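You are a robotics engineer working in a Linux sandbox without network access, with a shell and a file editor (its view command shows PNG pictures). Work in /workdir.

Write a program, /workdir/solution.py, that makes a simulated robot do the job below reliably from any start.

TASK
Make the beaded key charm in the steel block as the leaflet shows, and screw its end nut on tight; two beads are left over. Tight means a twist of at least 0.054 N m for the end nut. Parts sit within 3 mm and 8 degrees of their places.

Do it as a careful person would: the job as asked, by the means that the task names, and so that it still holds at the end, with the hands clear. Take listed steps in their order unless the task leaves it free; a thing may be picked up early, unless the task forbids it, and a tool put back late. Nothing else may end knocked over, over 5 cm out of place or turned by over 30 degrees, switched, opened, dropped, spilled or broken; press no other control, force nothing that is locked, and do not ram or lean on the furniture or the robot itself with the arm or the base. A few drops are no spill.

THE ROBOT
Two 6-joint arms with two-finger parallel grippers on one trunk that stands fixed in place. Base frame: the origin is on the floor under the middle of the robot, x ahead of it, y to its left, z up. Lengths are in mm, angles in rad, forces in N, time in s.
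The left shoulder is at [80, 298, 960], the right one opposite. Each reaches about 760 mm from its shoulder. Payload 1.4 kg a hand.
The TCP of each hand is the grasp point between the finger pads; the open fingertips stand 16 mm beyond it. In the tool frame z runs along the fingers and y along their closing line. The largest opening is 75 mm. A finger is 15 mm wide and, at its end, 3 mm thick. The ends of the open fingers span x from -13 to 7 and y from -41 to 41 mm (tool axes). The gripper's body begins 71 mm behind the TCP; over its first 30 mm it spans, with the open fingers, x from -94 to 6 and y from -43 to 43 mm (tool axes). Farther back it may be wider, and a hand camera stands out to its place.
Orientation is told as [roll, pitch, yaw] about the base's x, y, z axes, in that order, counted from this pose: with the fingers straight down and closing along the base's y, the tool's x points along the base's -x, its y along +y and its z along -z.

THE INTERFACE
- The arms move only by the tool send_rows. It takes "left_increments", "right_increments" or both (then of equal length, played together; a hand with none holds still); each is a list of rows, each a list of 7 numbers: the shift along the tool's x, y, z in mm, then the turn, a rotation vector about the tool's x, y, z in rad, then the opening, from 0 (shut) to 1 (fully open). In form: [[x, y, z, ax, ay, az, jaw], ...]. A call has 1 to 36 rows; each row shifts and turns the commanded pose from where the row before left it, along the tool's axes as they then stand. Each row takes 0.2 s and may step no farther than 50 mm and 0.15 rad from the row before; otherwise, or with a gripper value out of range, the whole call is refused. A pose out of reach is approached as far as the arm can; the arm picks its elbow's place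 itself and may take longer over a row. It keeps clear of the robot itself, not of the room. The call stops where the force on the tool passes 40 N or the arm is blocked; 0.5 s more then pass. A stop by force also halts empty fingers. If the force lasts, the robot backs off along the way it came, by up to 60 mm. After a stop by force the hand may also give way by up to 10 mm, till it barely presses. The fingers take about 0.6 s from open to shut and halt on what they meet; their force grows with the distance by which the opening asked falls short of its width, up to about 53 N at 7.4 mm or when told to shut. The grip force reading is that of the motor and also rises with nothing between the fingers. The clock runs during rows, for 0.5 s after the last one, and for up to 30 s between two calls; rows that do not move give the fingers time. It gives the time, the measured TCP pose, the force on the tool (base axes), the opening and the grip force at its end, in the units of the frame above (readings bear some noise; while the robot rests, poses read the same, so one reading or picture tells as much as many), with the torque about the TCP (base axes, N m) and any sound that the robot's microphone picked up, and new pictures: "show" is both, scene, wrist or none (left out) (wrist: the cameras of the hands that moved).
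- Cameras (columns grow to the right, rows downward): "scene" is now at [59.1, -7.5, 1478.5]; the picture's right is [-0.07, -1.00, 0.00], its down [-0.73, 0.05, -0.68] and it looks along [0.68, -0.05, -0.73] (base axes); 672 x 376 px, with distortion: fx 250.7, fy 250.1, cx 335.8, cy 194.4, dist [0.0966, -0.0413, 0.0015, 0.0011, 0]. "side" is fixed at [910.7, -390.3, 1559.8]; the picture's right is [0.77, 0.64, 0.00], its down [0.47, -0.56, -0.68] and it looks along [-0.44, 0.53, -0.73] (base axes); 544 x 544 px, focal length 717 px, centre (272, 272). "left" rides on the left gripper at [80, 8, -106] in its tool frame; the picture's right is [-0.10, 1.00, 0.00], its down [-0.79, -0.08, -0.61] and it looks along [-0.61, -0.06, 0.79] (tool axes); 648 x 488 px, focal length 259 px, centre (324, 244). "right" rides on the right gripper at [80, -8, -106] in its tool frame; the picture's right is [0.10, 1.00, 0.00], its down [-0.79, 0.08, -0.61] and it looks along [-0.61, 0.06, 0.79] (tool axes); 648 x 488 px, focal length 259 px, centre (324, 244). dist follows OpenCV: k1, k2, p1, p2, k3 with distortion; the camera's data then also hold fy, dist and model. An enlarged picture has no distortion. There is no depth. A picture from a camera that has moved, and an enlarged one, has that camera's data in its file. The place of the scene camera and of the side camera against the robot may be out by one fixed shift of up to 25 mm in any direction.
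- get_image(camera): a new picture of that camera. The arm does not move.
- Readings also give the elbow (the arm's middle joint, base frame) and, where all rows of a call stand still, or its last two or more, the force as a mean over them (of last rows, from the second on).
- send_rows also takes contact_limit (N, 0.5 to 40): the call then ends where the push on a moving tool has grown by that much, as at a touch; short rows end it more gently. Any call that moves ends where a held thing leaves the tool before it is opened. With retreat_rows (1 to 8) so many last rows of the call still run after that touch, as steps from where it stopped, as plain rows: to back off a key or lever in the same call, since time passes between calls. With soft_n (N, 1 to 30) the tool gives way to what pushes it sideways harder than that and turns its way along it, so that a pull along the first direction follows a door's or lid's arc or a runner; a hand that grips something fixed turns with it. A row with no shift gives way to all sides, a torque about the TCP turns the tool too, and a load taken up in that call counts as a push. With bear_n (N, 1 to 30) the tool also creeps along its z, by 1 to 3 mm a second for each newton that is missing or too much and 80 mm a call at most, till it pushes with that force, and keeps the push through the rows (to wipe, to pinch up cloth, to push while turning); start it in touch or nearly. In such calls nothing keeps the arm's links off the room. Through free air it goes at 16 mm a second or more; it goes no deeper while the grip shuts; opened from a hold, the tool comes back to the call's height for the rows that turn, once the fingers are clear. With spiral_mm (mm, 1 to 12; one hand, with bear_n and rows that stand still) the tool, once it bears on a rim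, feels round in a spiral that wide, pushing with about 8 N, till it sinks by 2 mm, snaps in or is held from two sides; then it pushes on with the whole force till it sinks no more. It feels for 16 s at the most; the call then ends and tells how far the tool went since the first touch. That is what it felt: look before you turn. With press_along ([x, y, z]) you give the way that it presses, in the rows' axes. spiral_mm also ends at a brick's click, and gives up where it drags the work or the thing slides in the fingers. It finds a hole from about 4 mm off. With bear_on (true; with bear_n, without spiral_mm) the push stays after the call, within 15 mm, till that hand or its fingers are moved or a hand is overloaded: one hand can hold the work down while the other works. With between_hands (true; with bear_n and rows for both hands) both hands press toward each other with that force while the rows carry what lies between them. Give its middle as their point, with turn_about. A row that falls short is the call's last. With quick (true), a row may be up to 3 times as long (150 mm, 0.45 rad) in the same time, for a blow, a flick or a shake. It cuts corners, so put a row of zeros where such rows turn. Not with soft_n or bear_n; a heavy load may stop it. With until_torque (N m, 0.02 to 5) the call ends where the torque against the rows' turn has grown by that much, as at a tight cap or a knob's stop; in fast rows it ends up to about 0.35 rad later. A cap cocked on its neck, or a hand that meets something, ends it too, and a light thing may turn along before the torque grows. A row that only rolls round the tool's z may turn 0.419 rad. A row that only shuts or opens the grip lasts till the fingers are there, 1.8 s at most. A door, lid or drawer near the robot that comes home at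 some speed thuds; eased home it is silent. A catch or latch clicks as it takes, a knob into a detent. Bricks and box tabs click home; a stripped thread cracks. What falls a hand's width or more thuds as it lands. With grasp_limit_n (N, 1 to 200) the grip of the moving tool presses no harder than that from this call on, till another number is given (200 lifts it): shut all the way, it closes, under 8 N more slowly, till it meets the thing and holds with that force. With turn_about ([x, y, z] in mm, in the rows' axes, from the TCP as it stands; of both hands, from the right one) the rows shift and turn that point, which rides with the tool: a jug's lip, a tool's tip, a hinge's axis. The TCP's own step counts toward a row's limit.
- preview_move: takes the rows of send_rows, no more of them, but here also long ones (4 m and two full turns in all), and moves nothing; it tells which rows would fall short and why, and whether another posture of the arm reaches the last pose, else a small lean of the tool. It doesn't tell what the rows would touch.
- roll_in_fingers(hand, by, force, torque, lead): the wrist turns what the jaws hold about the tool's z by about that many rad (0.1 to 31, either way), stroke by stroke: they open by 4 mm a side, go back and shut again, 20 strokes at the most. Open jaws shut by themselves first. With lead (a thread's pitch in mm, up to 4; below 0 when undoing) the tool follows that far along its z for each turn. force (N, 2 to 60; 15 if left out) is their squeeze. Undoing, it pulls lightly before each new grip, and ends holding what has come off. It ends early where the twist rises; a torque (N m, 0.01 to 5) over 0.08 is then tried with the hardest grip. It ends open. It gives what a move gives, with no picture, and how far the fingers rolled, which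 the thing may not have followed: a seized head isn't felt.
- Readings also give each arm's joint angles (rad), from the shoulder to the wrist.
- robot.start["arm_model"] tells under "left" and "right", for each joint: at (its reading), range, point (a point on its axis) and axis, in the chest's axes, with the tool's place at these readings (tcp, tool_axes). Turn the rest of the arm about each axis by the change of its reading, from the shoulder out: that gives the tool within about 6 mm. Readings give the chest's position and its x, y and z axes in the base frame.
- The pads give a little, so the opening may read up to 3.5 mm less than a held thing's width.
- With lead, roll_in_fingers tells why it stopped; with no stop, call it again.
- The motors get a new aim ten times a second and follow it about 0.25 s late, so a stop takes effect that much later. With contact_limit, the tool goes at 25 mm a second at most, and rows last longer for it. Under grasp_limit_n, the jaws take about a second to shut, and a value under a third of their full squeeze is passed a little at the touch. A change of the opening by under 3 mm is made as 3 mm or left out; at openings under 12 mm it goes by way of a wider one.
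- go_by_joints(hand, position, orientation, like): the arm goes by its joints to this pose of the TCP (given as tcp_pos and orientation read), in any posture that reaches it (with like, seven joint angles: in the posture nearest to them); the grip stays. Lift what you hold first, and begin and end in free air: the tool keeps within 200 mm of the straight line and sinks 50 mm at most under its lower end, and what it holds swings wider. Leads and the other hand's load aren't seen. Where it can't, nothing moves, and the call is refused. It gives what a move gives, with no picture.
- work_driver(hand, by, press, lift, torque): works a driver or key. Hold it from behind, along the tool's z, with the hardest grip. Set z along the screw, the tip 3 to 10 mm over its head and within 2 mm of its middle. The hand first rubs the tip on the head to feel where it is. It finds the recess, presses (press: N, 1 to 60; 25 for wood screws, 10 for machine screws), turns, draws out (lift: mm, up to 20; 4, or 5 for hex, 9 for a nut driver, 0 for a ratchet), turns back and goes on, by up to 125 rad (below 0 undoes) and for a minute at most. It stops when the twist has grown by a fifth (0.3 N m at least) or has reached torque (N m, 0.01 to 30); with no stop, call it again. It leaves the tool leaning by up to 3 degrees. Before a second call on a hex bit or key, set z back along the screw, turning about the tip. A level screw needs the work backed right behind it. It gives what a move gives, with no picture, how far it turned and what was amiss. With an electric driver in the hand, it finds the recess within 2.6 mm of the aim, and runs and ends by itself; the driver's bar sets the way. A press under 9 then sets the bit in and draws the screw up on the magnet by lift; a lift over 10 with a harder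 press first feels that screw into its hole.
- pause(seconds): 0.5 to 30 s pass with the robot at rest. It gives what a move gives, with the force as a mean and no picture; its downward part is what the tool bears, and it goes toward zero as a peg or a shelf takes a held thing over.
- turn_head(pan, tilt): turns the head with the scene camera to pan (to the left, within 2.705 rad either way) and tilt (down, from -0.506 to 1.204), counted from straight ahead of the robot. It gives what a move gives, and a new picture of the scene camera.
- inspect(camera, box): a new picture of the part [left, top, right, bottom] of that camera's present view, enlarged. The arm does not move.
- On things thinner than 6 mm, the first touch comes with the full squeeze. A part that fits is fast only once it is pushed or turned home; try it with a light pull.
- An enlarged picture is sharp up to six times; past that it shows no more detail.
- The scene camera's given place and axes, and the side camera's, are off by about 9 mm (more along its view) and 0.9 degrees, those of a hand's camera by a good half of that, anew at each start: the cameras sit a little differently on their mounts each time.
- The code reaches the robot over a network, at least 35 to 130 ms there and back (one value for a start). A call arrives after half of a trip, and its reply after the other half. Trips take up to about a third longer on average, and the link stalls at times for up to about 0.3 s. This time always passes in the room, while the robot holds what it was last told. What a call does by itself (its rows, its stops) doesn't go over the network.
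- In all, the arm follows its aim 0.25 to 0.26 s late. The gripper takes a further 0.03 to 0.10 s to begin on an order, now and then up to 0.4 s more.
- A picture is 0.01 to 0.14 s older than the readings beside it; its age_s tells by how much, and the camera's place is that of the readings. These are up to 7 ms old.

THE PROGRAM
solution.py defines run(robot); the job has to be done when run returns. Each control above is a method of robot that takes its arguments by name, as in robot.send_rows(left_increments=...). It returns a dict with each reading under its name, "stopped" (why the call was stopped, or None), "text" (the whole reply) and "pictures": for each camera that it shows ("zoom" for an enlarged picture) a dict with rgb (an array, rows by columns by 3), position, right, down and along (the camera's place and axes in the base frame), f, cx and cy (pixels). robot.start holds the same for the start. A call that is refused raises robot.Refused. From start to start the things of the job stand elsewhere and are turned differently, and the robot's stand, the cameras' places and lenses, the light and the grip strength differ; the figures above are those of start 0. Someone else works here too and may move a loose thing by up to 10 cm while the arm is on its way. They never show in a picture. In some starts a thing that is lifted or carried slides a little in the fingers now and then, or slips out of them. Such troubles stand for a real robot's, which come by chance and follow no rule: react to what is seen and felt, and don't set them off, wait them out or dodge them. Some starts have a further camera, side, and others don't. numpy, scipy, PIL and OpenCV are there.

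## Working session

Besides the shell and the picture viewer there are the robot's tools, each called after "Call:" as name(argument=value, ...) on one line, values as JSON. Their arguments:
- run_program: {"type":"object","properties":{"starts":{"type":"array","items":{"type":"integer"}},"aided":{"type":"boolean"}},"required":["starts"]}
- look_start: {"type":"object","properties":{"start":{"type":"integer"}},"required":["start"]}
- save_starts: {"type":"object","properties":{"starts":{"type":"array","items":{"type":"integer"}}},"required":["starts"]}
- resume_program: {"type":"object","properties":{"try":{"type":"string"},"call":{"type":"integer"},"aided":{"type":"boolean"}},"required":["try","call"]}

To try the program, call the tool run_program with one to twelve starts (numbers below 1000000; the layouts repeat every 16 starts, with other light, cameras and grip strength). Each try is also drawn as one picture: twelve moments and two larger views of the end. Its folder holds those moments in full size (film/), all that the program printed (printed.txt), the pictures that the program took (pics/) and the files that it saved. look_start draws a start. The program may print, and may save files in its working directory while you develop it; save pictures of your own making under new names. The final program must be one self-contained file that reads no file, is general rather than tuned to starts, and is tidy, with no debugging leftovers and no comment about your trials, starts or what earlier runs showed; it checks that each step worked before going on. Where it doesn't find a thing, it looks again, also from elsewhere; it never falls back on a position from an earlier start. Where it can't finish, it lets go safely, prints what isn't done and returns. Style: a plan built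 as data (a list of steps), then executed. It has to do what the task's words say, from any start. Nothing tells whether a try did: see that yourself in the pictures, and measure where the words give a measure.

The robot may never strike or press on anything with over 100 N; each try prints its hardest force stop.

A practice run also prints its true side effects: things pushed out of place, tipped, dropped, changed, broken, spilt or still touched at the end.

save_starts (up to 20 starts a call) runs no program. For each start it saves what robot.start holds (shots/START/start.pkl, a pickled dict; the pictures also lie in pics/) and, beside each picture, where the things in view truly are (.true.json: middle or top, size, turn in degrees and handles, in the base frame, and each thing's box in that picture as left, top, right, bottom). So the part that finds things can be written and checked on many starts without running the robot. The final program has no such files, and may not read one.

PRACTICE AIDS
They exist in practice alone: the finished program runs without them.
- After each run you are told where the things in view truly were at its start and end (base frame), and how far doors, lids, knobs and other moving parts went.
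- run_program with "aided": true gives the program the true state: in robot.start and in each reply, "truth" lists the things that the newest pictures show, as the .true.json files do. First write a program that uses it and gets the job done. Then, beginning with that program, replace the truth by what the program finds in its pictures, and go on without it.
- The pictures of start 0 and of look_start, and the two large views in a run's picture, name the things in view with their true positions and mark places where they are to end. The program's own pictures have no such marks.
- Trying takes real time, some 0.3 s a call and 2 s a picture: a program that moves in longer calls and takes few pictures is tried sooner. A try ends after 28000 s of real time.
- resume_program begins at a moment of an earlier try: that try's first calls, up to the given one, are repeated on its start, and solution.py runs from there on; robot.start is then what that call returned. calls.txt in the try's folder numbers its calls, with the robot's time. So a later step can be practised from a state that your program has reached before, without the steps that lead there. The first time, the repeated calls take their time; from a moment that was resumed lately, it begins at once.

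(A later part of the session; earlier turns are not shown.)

Call:
run_program(starts=[672,673,674,675,676,677,678,679,680,681,682,683], aided=false)

```text
start 672: the program ran to its end; ended at 818 s after 588 calls; force stops 0; side effects: none; picture: runs/058_start672/film.png
truly, at the start (base frame, mm): charm bar middle [527.0, -72.0, 810.0], turned -90.0 degrees; brass spacer bead middle [572.0, 245.0, 745.0], turned -70.0 degrees; round birch bead middle [424.0, 258.0, 755.0], turned -161.0 degrees; teal faceted bead middle [459.0, -79.0, 754.0], turned 12.0 degrees; white disc bead middle [484.0, 171.0, 751.0], turned 65.0 degrees; round red bead middle [590.0, 339.0, 748.0], turned 45.0 degrees; walnut barrel bead middle [449.0, 294.0, 756.0], turned -85.0 degrees; brass spacer bead middle [504.0, -184.0, 751.0], turned -23.0 degrees; end nut middle [527.0, -29.0, 747.0], turned 108.0 degrees; bead board middle [484.0, 245.0, 743.0], turned -85.0 degrees; round blue bead middle [524.0, 196.0, 754.0], turned -85.0 degrees; slotted steel block middle [512.0, 68.0, 754.0], turned -90.0 degrees; yellow faceted bead middle [462.0, -114.0, 753.0], turned -90.0 degrees; bar board middle [492.0, -112.0, 748.0], turned -90.0 degrees
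truly, at the end (base frame, mm): charm bar middle [512.0, 68.0, 817.0], turned -92.0 degrees; brass spacer bead middle [512.0, 68.0, 867.0], turned 40.0 degrees; round birch bead middle [512.0, 67.0, 790.0], turned 117.0 degrees; teal faceted bead middle [511.0, 68.0, 807.0], turned -23.0 degrees; white disc bead middle [512.0, 68.0, 821.0], turned 64.0 degrees; round red bead middle [512.0, 68.0, 835.0], turned -44.0 degrees; walnut barrel bead middle [512.0, 68.0, 852.0], turned -116.0 degrees; brass spacer bead middle [511.0, 68.0, 776.0], turned -66.0 degrees; end nut middle [512.0, 68.0, 881.0], turned 80.0 degrees; bead board middle [484.0, 244.0, 743.0], turned -85.0 degrees; round blue bead middle [524.0, 196.0, 754.0], turned -85.0 degrees; yellow faceted bead middle [462.0, -114.0, 753.0], turned -90.0 degrees
The charm is made and its nut is tight.

start 673: the program ran to its end; ended at 920 s after 612 calls; force stops 0; side effects: none; picture: runs/058_start673/film.png
truly, at the start (base frame, mm): charm bar middle [581.0, -176.0, 810.0], turned -95.0 degrees; brass spacer bead middle [605.0, 148.0, 751.0], turned -98.0 degrees; round birch bead middle [556.0, 187.0, 755.0], turned 19.0 degrees; teal faceted bead middle [517.0, -158.0, 754.0], turned -95.0 degrees; white disc bead middle [506.0, 135.0, 750.0], turned -143.0 degrees; round red bead middle [616.0, 203.0, 754.0], turned -13.0 degrees; walnut barrel bead middle [468.0, 233.0, 750.0], turned -50.0 degrees; brass spacer bead middle [508.0, -262.0, 751.0], turned -95.0 degrees; end nut middle [552.0, -281.0, 753.0], turned 150.0 degrees; yellow faceted bead middle [512.0, -212.0, 753.0], turned -95.0 degrees; bar board middle [542.0, -213.0, 748.0], turned -95.0 degrees
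truly, at the end (base frame, mm): charm bar middle [562.0, -32.0, 817.0], turned -89.0 degrees; brass spacer bead middle [562.0, -32.0, 867.0], turned 97.0 degrees; round birch bead middle [563.0, -32.0, 790.0], turned -51.0 degrees; teal faceted bead middle [562.0, -33.0, 807.0], turned -105.0 degrees; white disc bead middle [562.0, -32.0, 821.0], turned 112.0 degrees; round red bead middle [562.0, -33.0, 835.0], turned -98.0 degrees; walnut barrel bead middle [562.0, -33.0, 852.0], turned 112.0 degrees; brass spacer bead middle [562.0, -33.0, 776.0], turned -115.0 degrees; end nut middle [562.0, -32.0, 881.0], turned 134.0 degrees; yellow faceted bead middle [511.0, -213.0, 753.0], turned -94.0 degrees
The charm is made and its nut is tight.

start 674: the program ran to its end; ended at 905 s after 616 calls; force stops 0; side effects: none; picture: runs/058_start674/film.png
truly, at the start (base frame, mm): charm bar middle [574.0, -121.0, 810.0], turned -93.0 degrees; brass spacer bead middle [564.0, 202.0, 751.0], turned 44.0 degrees; round birch bead middle [468.0, 222.0, 755.0], turned -80.0 degrees; teal faceted bead middle [460.0, -133.0, 750.0], turned 18.0 degrees; white disc bead middle [507.0, 171.0, 751.0], turned -135.0 degrees; round red bead middle [596.0, 263.0, 748.0], turned 94.0 degrees; walnut barrel bead middle [472.0, 251.0, 756.0], turned -81.0 degrees; brass spacer bead middle [489.0, -238.0, 748.0], turned -36.0 degrees; end nut middle [547.0, -260.0, 747.0], turned -8.0 degrees; yellow faceted bead middle [507.0, -160.0, 753.0], turned -93.0 degrees; bar board middle [537.0, -160.0, 748.0], turned -93.0 degrees; slotted steel block middle [562.0, 18.0, 754.0], turned -90.0 degrees; round blue bead middle [552.0, 158.0, 754.0], turned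 -81.0 degrees; bead board middle [509.0, 204.0, 743.0], turned -81.0 degrees
truly, at the end (base frame, mm): charm bar middle [562.0, 18.0, 817.0], turned -92.0 degrees; brass spacer bead middle [562.0, 17.0, 776.0], turned 69.0 degrees; round birch bead middle [562.0, 18.0, 790.0], turned 142.0 degrees; teal faceted bead middle [562.0, 17.0, 807.0], turned -95.0 degrees; white disc bead middle [562.0, 18.0, 821.0], turned -99.0 degrees; round red bead middle [562.0, 17.0, 835.0], turned 24.0 degrees; walnut barrel bead middle [562.0, 17.0, 852.0], turned -84.0 degrees; brass spacer bead middle [562.0, 18.0, 867.0], turned -83.0 degrees; end nut middle [562.0, 18.0, 881.0], turned 128.0 degrees; bead board middle [509.0, 204.0, 743.0], turned -81.0 degrees
The charm is made and its nut is tight.

start 675: the program ran to its end; ended at 878 s after 600 calls; force stops 0; side effects: none; picture: runs/058_start675/film.png
truly, at the start (base frame, mm): charm bar middle [477.0, -172.0, 810.0], turned -90.0 degrees; brass spacer bead middle [467.0, 157.0, 751.0], turned -163.0 degrees; round birch bead middle [362.0, 172.0, 749.0], turned 108.0 degrees; teal faceted bead middle [361.0, -179.0, 748.0], turned 47.0 degrees; white disc bead middle [400.0, 66.0, 749.0], turned -178.0 degrees; round red bead middle [529.0, 234.0, 748.0], turned -146.0 degrees; walnut barrel bead middle [393.0, 246.0, 748.0], turned -178.0 degrees; brass spacer bead middle [378.0, -258.0, 751.0], turned 113.0 degrees; end nut middle [472.0, -311.0, 747.0], turned -70.0 degrees; bead board middle [442.0, 148.0, 743.0], turned -90.0 degrees; round blue bead middle [478.0, 96.0, 754.0], turned -90.0 degrees; slotted steel block middle [462.0, -32.0, 754.0], turned -90.0 degrees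; yellow faceted bead middle [412.0, -214.0, 753.0], turned -90.0 degrees; bar board middle [442.0, -212.0, 748.0], turned -90.0 degrees; leaflet middle [664.0, -58.0, 873.0], turned -85.0 degrees
truly, at the end (base frame, mm): charm bar middle [462.0, -32.0, 817.0], turned -88.0 degrees; brass spacer bead middle [462.0, -32.0, 867.0], turned -137.0 degrees; round birch bead middle [462.0, -32.0, 790.0], turned 33.0 degrees; teal faceted bead middle [462.0, -32.0, 807.0], turned 129.0 degrees; white disc bead middle [462.0, -32.0, 821.0], turned -162.0 degrees; round red bead middle [462.0, -32.0, 835.0], turned 132.0 degrees; walnut barrel bead middle [462.0, -32.0, 852.0], turned 28.0 degrees; brass spacer bead middle [462.0, -31.0, 776.0], turned 98.0 degrees; end nut middle [462.0, -32.0, 881.0], turned -133.0 degrees; yellow faceted bead middle [411.0, -214.0, 753.0], turned -90.0 degrees; bar board middle [441.0, -212.0, 748.0], turned -90.0 degrees; bead board middle [442.0, 148.0, 743.0], turned -90.0 degrees
The charm is made and its nut is tight.

start 676: the program ran to its end; ended at 976 s after 675 calls; force stops 0; side effects: none; picture: runs/058_start676/film.png
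truly, at the start (base frame, mm): charm bar middle [477.0, -122.0, 810.0], turned -90.0 degrees; brass spacer bead middle [516.0, 182.0, 745.0], turned 172.0 degrees; round birch bead middle [423.0, 179.0, 755.0], turned -106.0 degrees; teal faceted bead middle [398.0, -120.0, 754.0], turned 43.0 degrees; white disc bead middle [419.0, 111.0, 745.0], turned 126.0 degrees; round red bead middle [560.0, 282.0, 748.0], turned 59.0 degrees; walnut barrel bead middle [414.0, 241.0, 756.0], turned 95.0 degrees; brass spacer bead middle [368.0, -246.0, 745.0], turned 5.0 degrees; end nut middle [522.0, -168.0, 747.0], turned -87.0 degrees; yellow faceted bead middle [412.0, -164.0, 753.0], turned -90.0 degrees; bead board middle [429.0, 207.0, 743.0], turned -87.0 degrees; bar board middle [442.0, -162.0, 748.0], turned -90.0 degrees; round blue bead middle [467.0, 157.0, 754.0], turned -87.0 degrees; slotted steel block middle [462.0, 18.0, 754.0], turned -90.0 degrees; leaflet middle [720.0, 15.0, 873.0], turned -81.0 degrees
truly, at the end (base frame, mm): charm bar middle [462.0, 18.0, 817.0], turned -92.0 degrees; brass spacer bead middle [462.0, 18.0, 867.0], turned 69.0 degrees; round birch bead middle [462.0, 18.0, 790.0], turned -64.0 degrees; teal faceted bead middle [462.0, 18.0, 807.0], turned 2.0 degrees; white disc bead middle [462.0, 18.0, 821.0], turned 102.0 degrees; round red bead middle [462.0, 18.0, 835.0], turned 0.0 degrees; walnut barrel bead middle [462.0, 18.0, 852.0], turned 111.0 degrees; brass spacer bead middle [462.0, 18.0, 776.0], turned -1.0 degrees; end nut middle [462.0, 18.0, 881.0], turned -6.0 degrees; bead board middle [429.0, 207.0, 743.0], turned -87.0 degrees; yellow faceted bead middle [411.0, -165.0, 753.0], turned -90.0 degrees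; round blue bead middle [467.0, 157.0, 754.0], turned -87.0 degrees; bar board middle [441.0, -163.0, 748.0], turned -90.0 degrees
thread the round birch bead: the fingers missed the round birch bead
The charm is made and its nut is tight.

start 677: the program ran to its end; ended at 880 s after 563 calls; force stops 0; side effects: none; picture: runs/058_start677/film.png
truly, at the start (base frame, mm): charm bar middle [527.0, -72.0, 810.0], turned -90.0 degrees; brass spacer bead middle [563.0, 250.0, 748.0], turned 119.0 degrees; round birch bead middle [509.0, 246.0, 755.0], turned 7.0 degrees; teal faceted bead middle [462.0, -60.0, 754.0], turned -90.0 degrees; white disc bead middle [458.0, 178.0, 751.0], turned -105.0 degrees; round red bead middle [562.0, 352.0, 748.0], turned 34.0 degrees; walnut barrel bead middle [485.0, 334.0, 750.0], turned 91.0 degrees; brass spacer bead middle [415.0, -149.0, 745.0], turned 95.0 degrees; end nut middle [410.0, -59.0, 747.0], turned 104.0 degrees; yellow faceted bead middle [462.0, -114.0, 753.0], turned -90.0 degrees; bar board middle [492.0, -112.0, 748.0], turned -90.0 degrees; bead board middle [492.0, 248.0, 743.0], turned -90.0 degrees
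truly, at the end (base frame, mm): charm bar middle [512.0, 68.0, 817.0], turned -90.0 degrees; brass spacer bead middle [512.0, 69.0, 867.0], turned 52.0 degrees; round birch bead middle [511.0, 68.0, 790.0], turned -51.0 degrees; teal faceted bead middle [511.0, 68.0, 807.0], turned -132.0 degrees; white disc bead middle [511.0, 69.0, 821.0], turned -71.0 degrees; round red bead middle [511.0, 68.0, 835.0], turned -36.0 degrees; walnut barrel bead middle [511.0, 68.0, 852.0], turned -72.0 degrees; brass spacer bead middle [511.0, 68.0, 776.0], turned 159.0 degrees; end nut middle [512.0, 68.0, 881.0], turned -121.0 degrees; bead board middle [492.0, 248.0, 743.0], turned -90.0 degrees; yellow faceted bead middle [461.0, -115.0, 753.0], turned -90.0 degrees; round blue bead middle [528.0, 196.0, 754.0], turned -90.0 degrees
The charm is made and its nut is tight.

start 678: the program ran to its end; ended at 913 s after 641 calls; force stops 0; side effects: none; picture: runs/058_start678/film.png
truly, at the start (base frame, mm): charm bar middle [541.0, -113.0, 810.0], turned -88.0 degrees; brass spacer bead middle [451.0, 202.0, 751.0], turned -79.0 degrees; round birch bead middle [417.0, 188.0, 755.0], turned -74.0 degrees; teal faceted bead middle [475.0, -70.0, 750.0], turned 116.0 degrees; white disc bead middle [423.0, 118.0, 751.0], turned -18.0 degrees; round red bead middle [616.0, 262.0, 748.0], turned -9.0 degrees; walnut barrel bead middle [418.0, 254.0, 756.0], turned -31.0 degrees; brass spacer bead middle [444.0, -234.0, 748.0], turned -58.0 degrees; end nut middle [547.0, -43.0, 747.0], turned 145.0 degrees; bead board middle [445.0, 197.0, 743.0], turned -74.0 degrees; round blue bead middle [494.0, 156.0, 754.0], turned -74.0 degrees; slotted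 steel block middle [512.0, 18.0, 754.0], turned -90.0 degrees; yellow faceted bead middle [477.0, -157.0, 753.0], turned -88.0 degrees; bar board middle [507.0, -154.0, 748.0], turned -88.0 degrees
truly, at the end (base frame, mm): charm bar middle [512.0, 18.0, 817.0], turned -92.0 degrees; brass spacer bead middle [512.0, 17.0, 776.0], turned -66.0 degrees; round birch bead middle [512.0, 18.0, 790.0], turned -142.0 degrees; teal faceted bead middle [512.0, 18.0, 807.0], turned 127.0 degrees; white disc bead middle [513.0, 18.0, 821.0], turned 14.0 degrees; round red bead middle [512.0, 17.0, 835.0], turned -129.0 degrees; walnut barrel bead middle [512.0, 18.0, 853.0], turned -100.0 degrees; brass spacer bead middle [511.0, 18.0, 868.0], turned 1.0 degrees; end nut middle [512.0, 18.0, 881.0], turned -49.0 degrees; bead board middle [446.0, 196.0, 743.0], turned -74.0 degrees; yellow faceted bead middle [477.0, -157.0, 753.0], turned -88.0 degrees
thread the round red bead: the fingers missed the round red bead
The charm is made and its nut is tight.

start 679: the program ran to its end; ended at 895 s after 639 calls; force stops 0; side effects: none; picture: runs/058_start679/film.png
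truly, at the start (base frame, mm): charm bar middle [527.0, -172.0, 810.0], turned -90.0 degrees; brass spacer bead middle [551.0, 156.0, 751.0], turned 48.0 degrees; round birch bead middle [490.0, 116.0, 755.0], turned -60.0 degrees; teal faceted bead middle [437.0, -124.0, 748.0], turned 52.0 degrees; white disc bead middle [472.0, 68.0, 750.0], turned 101.0 degrees; round red bead middle [575.0, 262.0, 748.0], turned 96.0 degrees; walnut barrel bead middle [485.0, 196.0, 756.0], turned 77.0 degrees; brass spacer bead middle [447.0, -296.0, 745.0], turned 19.0 degrees; end nut middle [496.0, -268.0, 753.0], turned -118.0 degrees; yellow faceted bead middle [462.0, -214.0, 753.0], turned -90.0 degrees; bar board middle [492.0, -212.0, 748.0], turned -90.0 degrees; slotted steel block middle [512.0, -32.0, 754.0], turned -90.0 degrees; round blue bead middle [528.0, 96.0, 754.0], turned -90.0 degrees; bead board middle [492.0, 148.0, 743.0], turned -90.0 degrees
truly, at the end (base frame, mm): charm bar middle [512.0, -32.0, 817.0], turned -88.0 degrees; brass spacer bead middle [511.0, -33.0, 776.0], turned 60.0 degrees; round birch bead middle [511.0, -32.0, 790.0], turned -130.0 degrees; teal faceted bead middle [512.0, -32.0, 807.0], turned 5.0 degrees; white disc bead middle [512.0, -32.0, 821.0], turned 113.0 degrees; round red bead middle [512.0, -32.0, 835.0], turned 5.0 degrees; walnut barrel bead middle [512.0, -32.0, 852.0], turned -67.0 degrees; brass spacer bead middle [512.0, -32.0, 867.0], turned -156.0 degrees; end nut middle [512.0, -32.0, 881.0], turned -164.0 degrees; yellow faceted bead middle [461.0, -215.0, 753.0], turned -90.0 degrees; bar board middle [491.0, -212.0, 748.0], turned -90.0 degrees
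start the end nut: the end nut does not go in its place
The charm is made and its nut is tight.

start 680: the program ran to its end; ended at 823 s after 567 calls; force stops 0; side effects: none; picture: runs/058_start680/film.png
truly, at the start (base frame, mm): charm bar middle [477.0, -72.0, 810.0], turned -90.0 degrees; brass spacer bead middle [488.0, 254.0, 751.0], turned 49.0 degrees; round birch bead middle [366.0, 232.0, 755.0], turned 92.0 degrees; teal faceted bead middle [385.0, -22.0, 748.0], turned -149.0 degrees; white disc bead middle [421.0, 209.0, 751.0], turned 111.0 degrees; round red bead middle [538.0, 294.0, 748.0], turned -39.0 degrees; walnut barrel bead middle [371.0, 316.0, 756.0], turned -16.0 degrees; brass spacer bead middle [434.0, -202.0, 745.0], turned 103.0 degrees; end nut middle [368.0, -112.0, 747.0], turned 45.0 degrees; bead board middle [429.0, 261.0, 743.0], turned -87.0 degrees; round blue bead middle [467.0, 211.0, 754.0], turned -87.0 degrees; yellow faceted bead middle [412.0, -114.0, 753.0], turned -90.0 degrees; slotted steel block middle [462.0, 68.0, 754.0], turned -90.0 degrees; bar board middle [442.0, -112.0, 748.0], turned -90.0 degrees; leaflet middle [731.0, 58.0, 873.0], turned -106.0 degrees
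truly, at the end (base frame, mm): charm bar middle [462.0, 68.0, 817.0], turned -90.0 degrees; brass spacer bead middle [462.0, 68.0, 867.0], turned 69.0 degrees; round birch bead middle [462.0, 68.0, 790.0], turned -6.0 degrees; teal faceted bead middle [462.0, 68.0, 807.0], turned -177.0 degrees; white disc bead middle [462.0, 69.0, 821.0], turned 140.0 degrees; round red bead middle [462.0, 68.0, 835.0], turned -119.0 degrees; walnut barrel bead middle [462.0, 68.0, 852.0], turned -3.0 degrees; brass spacer bead middle [462.0, 68.0, 776.0], turned 62.0 degrees; end nut middle [462.0, 68.0, 881.0], turned 107.0 degrees; bead board middle [429.0, 261.0, 743.0], turned -87.0 degrees; round blue bead middle [467.0, 211.0, 754.0], turned -87.0 degrees; yellow faceted bead middle [412.0, -114.0, 753.0], turned -90.0 degrees; bar board middle [442.0, -112.0, 748.0], turned -90.0 degrees
The charm is made and its nut is tight.

start 681: the program ran to its end; ended at 910 s after 599 calls; force stops 0; side effects: none; picture: runs/058_start681/film.png
truly, at the start (base frame, mm): charm bar middle [527.0, -122.0, 810.0], turned -90.0 degrees; brass spacer bead middle [528.0, 198.0, 751.0], turned -90.0 degrees; round birch bead middle [386.0, 240.0, 749.0], turned -91.0 degrees; teal faceted bead middle [460.0, -118.0, 754.0], turned 86.0 degrees; white disc bead middle [429.0, 156.0, 751.0], turned 85.0 degrees; round red bead middle [569.0, 287.0, 748.0], turned 103.0 degrees; walnut barrel bead middle [475.0, 272.0, 756.0], turned 73.0 degrees; brass spacer bead middle [423.0, -247.0, 745.0], turned 90.0 degrees; end nut middle [571.0, -86.0, 747.0], turned 98.0 degrees; bead board middle [492.0, 198.0, 743.0], turned -90.0 degrees; round blue bead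 middle [528.0, 146.0, 754.0], turned -90.0 degrees; slotted steel block middle [512.0, 18.0, 754.0], turned -90.0 degrees; yellow faceted bead middle [462.0, -164.0, 753.0], turned -90.0 degrees; bar board middle [492.0, -162.0, 748.0], turned -90.0 degrees
truly, at the end (base frame, mm): charm bar middle [512.0, 18.0, 817.0], turned -90.0 degrees; brass spacer bead middle [511.0, 18.0, 867.0], turned 148.0 degrees; round birch bead middle [512.0, 18.0, 790.0], turned 166.0 degrees; teal faceted bead middle [512.0, 18.0, 807.0], turned 40.0 degrees; white disc bead middle [512.0, 18.0, 821.0], turned 124.0 degrees; round red bead middle [512.0, 18.0, 835.0], turned 23.0 degrees; walnut barrel bead middle [512.0, 18.0, 852.0], turned 73.0 degrees; brass spacer bead middle [512.0, 18.0, 776.0], turned 80.0 degrees; end nut middle [512.0, 18.0, 881.0], turned 128.0 degrees; yellow faceted bead middle [461.0, -164.0, 753.0], turned -90.0 degrees; bead board middle [492.0, 198.0, 743.0], turned -90.0 degrees; bar board middle [491.0, -162.0, 748.0], turned -90.0 degrees
The charm is made and its nut is tight.

start 682: the program ran to its end; ended at 868 s after 622 calls; force stops 0; side effects: none; picture: runs/058_start682/film.png
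truly, at the start (base frame, mm): charm bar middle [477.0, -122.0, 810.0], turned -90.0 degrees; brass spacer bead middle [465.0, 222.0, 751.0], turned 165.0 degrees; round birch bead middle [327.0, 177.0, 749.0], turned -29.0 degrees; teal faceted bead middle [406.0, -65.0, 750.0], turned -179.0 degrees; white disc bead middle [399.0, 139.0, 751.0], turned 177.0 degrees; round red bead middle [526.0, 315.0, 748.0], turned -20.0 degrees; walnut barrel bead middle [424.0, 236.0, 756.0], turned 87.0 degrees; brass spacer bead middle [395.0, -248.0, 745.0], turned 149.0 degrees; end nut middle [504.0, -77.0, 747.0], turned -87.0 degrees; yellow faceted bead middle [412.0, -164.0, 753.0], turned -90.0 degrees; bar board middle [442.0, -162.0, 748.0], turned -90.0 degrees; slotted steel block middle [462.0, 18.0, 754.0], turned -90.0 degrees; bead board middle [452.0, 207.0, 743.0], turned -87.0 degrees; round blue bead middle [491.0, 157.0, 754.0], turned -87.0 degrees
truly, at the end (base frame, mm): charm bar middle [462.0, 18.0, 817.0], turned -91.0 degrees; brass spacer bead middle [462.0, 18.0, 776.0], turned -167.0 degrees; round birch bead middle [462.0, 18.0, 790.0], turned -4.0 degrees; teal faceted bead middle [462.0, 18.0, 807.0], turned -151.0 degrees; white disc bead middle [462.0, 18.0, 821.0], turned -178.0 degrees; round red bead middle [462.0, 18.0, 835.0], turned -119.0 degrees; walnut barrel bead middle [462.0, 18.0, 852.0], turned 79.0 degrees; brass spacer bead middle [462.0, 17.0, 867.0], turned 85.0 degrees; end nut middle [462.0, 18.0, 881.0], turned -139.0 degrees; yellow faceted bead middle [411.0, -165.0, 753.0], turned -90.0 degrees; bead board middle [452.0, 207.0, 743.0], turned -87.0 degrees; bar board middle [441.0, -162.0, 748.0], turned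 -90.0 degrees; round blue bead middle [491.0, 157.0, 754.0], turned -87.0 degrees
start the end nut: the hands do not agree on the place for the end nut
The charm is made and its nut is tight.

start 683: the program ran to its end; ended at 882 s after 621 calls; force stops 0; side effects: none; picture: runs/058_start683/film.png
truly, at the start (base frame, mm): charm bar middle [577.0, -22.0, 810.0], turned -90.0 degrees; brass spacer bead middle [531.0, 315.0, 751.0], turned 45.0 degrees; round birch bead middle [463.0, 341.0, 755.0], turned -171.0 degrees; teal faceted bead middle [505.0, 24.0, 750.0], turned -150.0 degrees; white disc bead middle [506.0, 221.0, 750.0], turned 136.0 degrees; round red bead middle [549.0, 408.0, 748.0], turned -2.0 degrees; walnut barrel bead middle [464.0, 385.0, 750.0], turned -43.0 degrees; brass spacer bead middle [491.0, -100.0, 751.0], turned -64.0 degrees; end nut middle [527.0, -110.0, 753.0], turned 161.0 degrees; yellow faceted bead middle [512.0, -64.0, 753.0], turned -90.0 degrees
truly, at the end (base frame, mm): charm bar middle [562.0, 118.0, 817.0], turned -92.0 degrees; brass spacer bead middle [561.0, 118.0, 776.0], turned 47.0 degrees; round birch bead middle [562.0, 118.0, 790.0], turned 124.0 degrees; teal faceted bead middle [562.0, 118.0, 807.0], turned 158.0 degrees; white disc bead middle [561.0, 118.0, 821.0], turned 139.0 degrees; round red bead middle [561.0, 118.0, 835.0], turned -126.0 degrees; walnut barrel bead middle [562.0, 118.0, 852.0], turned 130.0 degrees; brass spacer bead middle [562.0, 118.0, 867.0], turned -106.0 degrees; end nut middle [562.0, 118.0, 881.0], turned -179.0 degrees; bead board middle [527.0, 302.0, 743.0], turned -87.0 degrees
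thread the round red bead: the fingers missed the round red bead
The charm is made and its nut is tight.
```

```bash
cd /workdir && cmp solution.py dev/solution_057.py && echo unchanged; sed -n 1,26p solution.py; grep -n -E "^\s*(import|from) |print\(" solution.py; cat runs/057_*/printed.txt runs/058_*/printed.txt | sed 's/.*: //' | sort | uniq -c
```

```text
unchanged
"""Makes the beaded key charm: bar into the block, seven beads onto it, end nut screwed tight.

The head camera finds the things. Each arm's true geometry is then measured against the block and
the boards. Every part is measured again from close by before it is taken, and once more in the
fingers, by both hand cameras, before it is put in its place. Lengths are in mm.
"""
from contextlib import suppress
from dataclasses import dataclass, field
from functools import cached_property, lru_cache

import cv2
import numpy as np
from numpy.lib.stride_tricks import sliding_window_view
from scipy.optimize import linear_sum_assignment
from scipy.spatial.distance import cdist
from scipy.spatial.transform import Rotation

# ---------------------------------------------------------------------------------- geometry

EYE = np.eye(3)
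UP = EYE[2]
DOWNWARD = np.diag([-1.0, 1.0, -1.0])
TABLE = 740.0
rad = np.radians


7:from contextlib import suppress
8:from dataclasses import dataclass, field
9:from functools import cached_property, lru_cache
11:import cv2
12:import numpy as np
13:from numpy.lib.stride_tricks import sliding_window_view
14:from scipy.optimize import linear_sum_assignment
15:from scipy.spatial.distance import cdist
16:from scipy.spatial.transform import Rotation
2438:            print(f'{plan[done].name}: {trouble}')
2449:        print('Not done:', '; '.join(step.name for step in left))
2451:        print('The charm is made and its nut is tight.')
     24 The charm is made and its nut is tight.
      1 no hand can get at the brass spacer bead
      1 the end nut does not go in its place
      2 the end nut has slipped from the fingers
      1 the fingers missed the round birch bead
      2 the fingers missed the round red bead
      2 the hands do not agree on the place for the end nut
      1 the right arm cannot reach there
      2 the rod is not made out from both hands
      1 the round birch bead is not where it was seen
      1 the teal faceted bead does not go in its place
```

View /workdir/runs/058_start683/film.png

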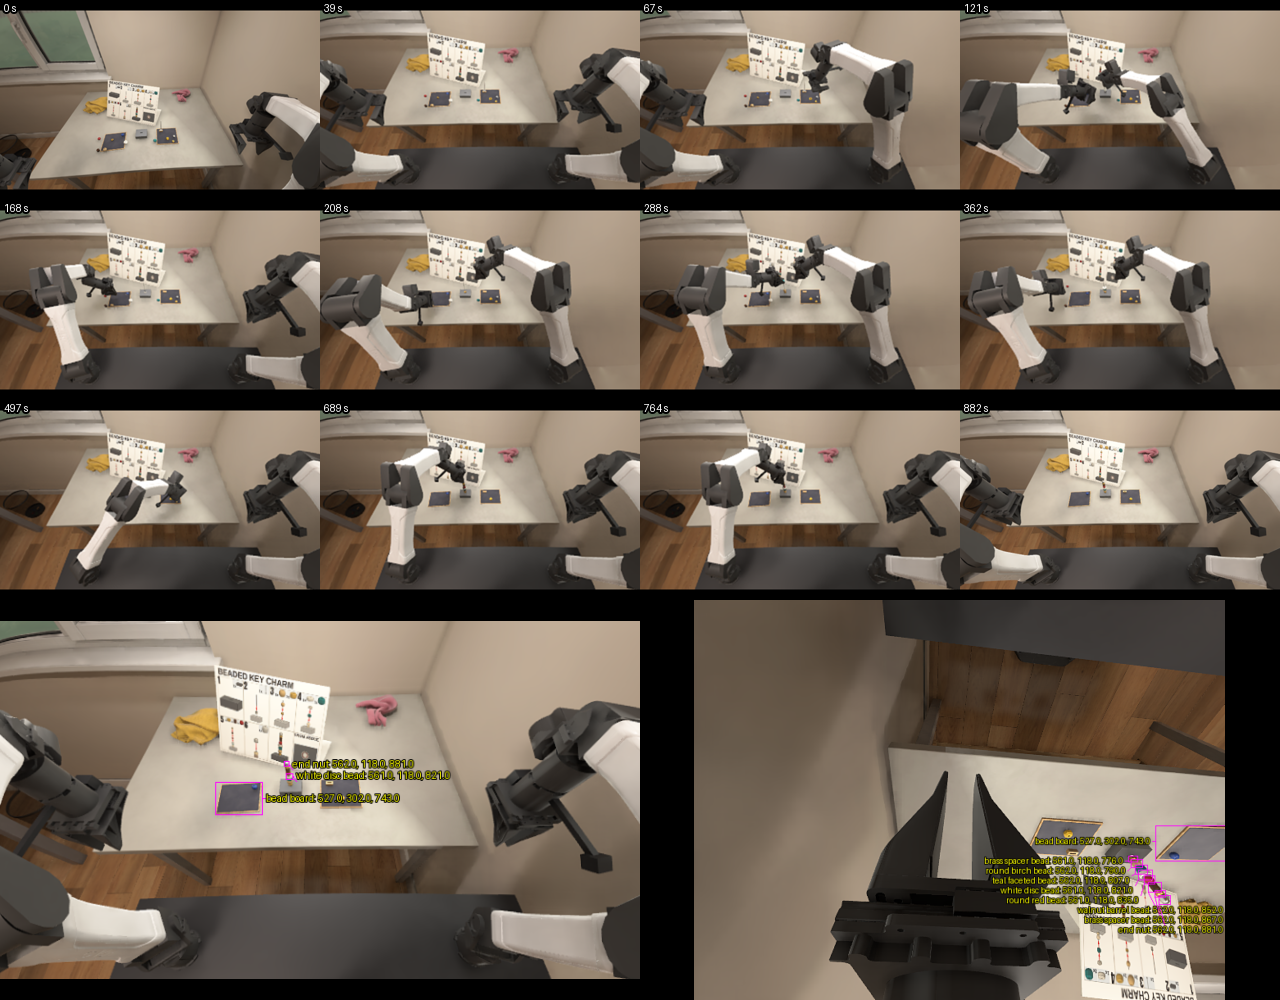

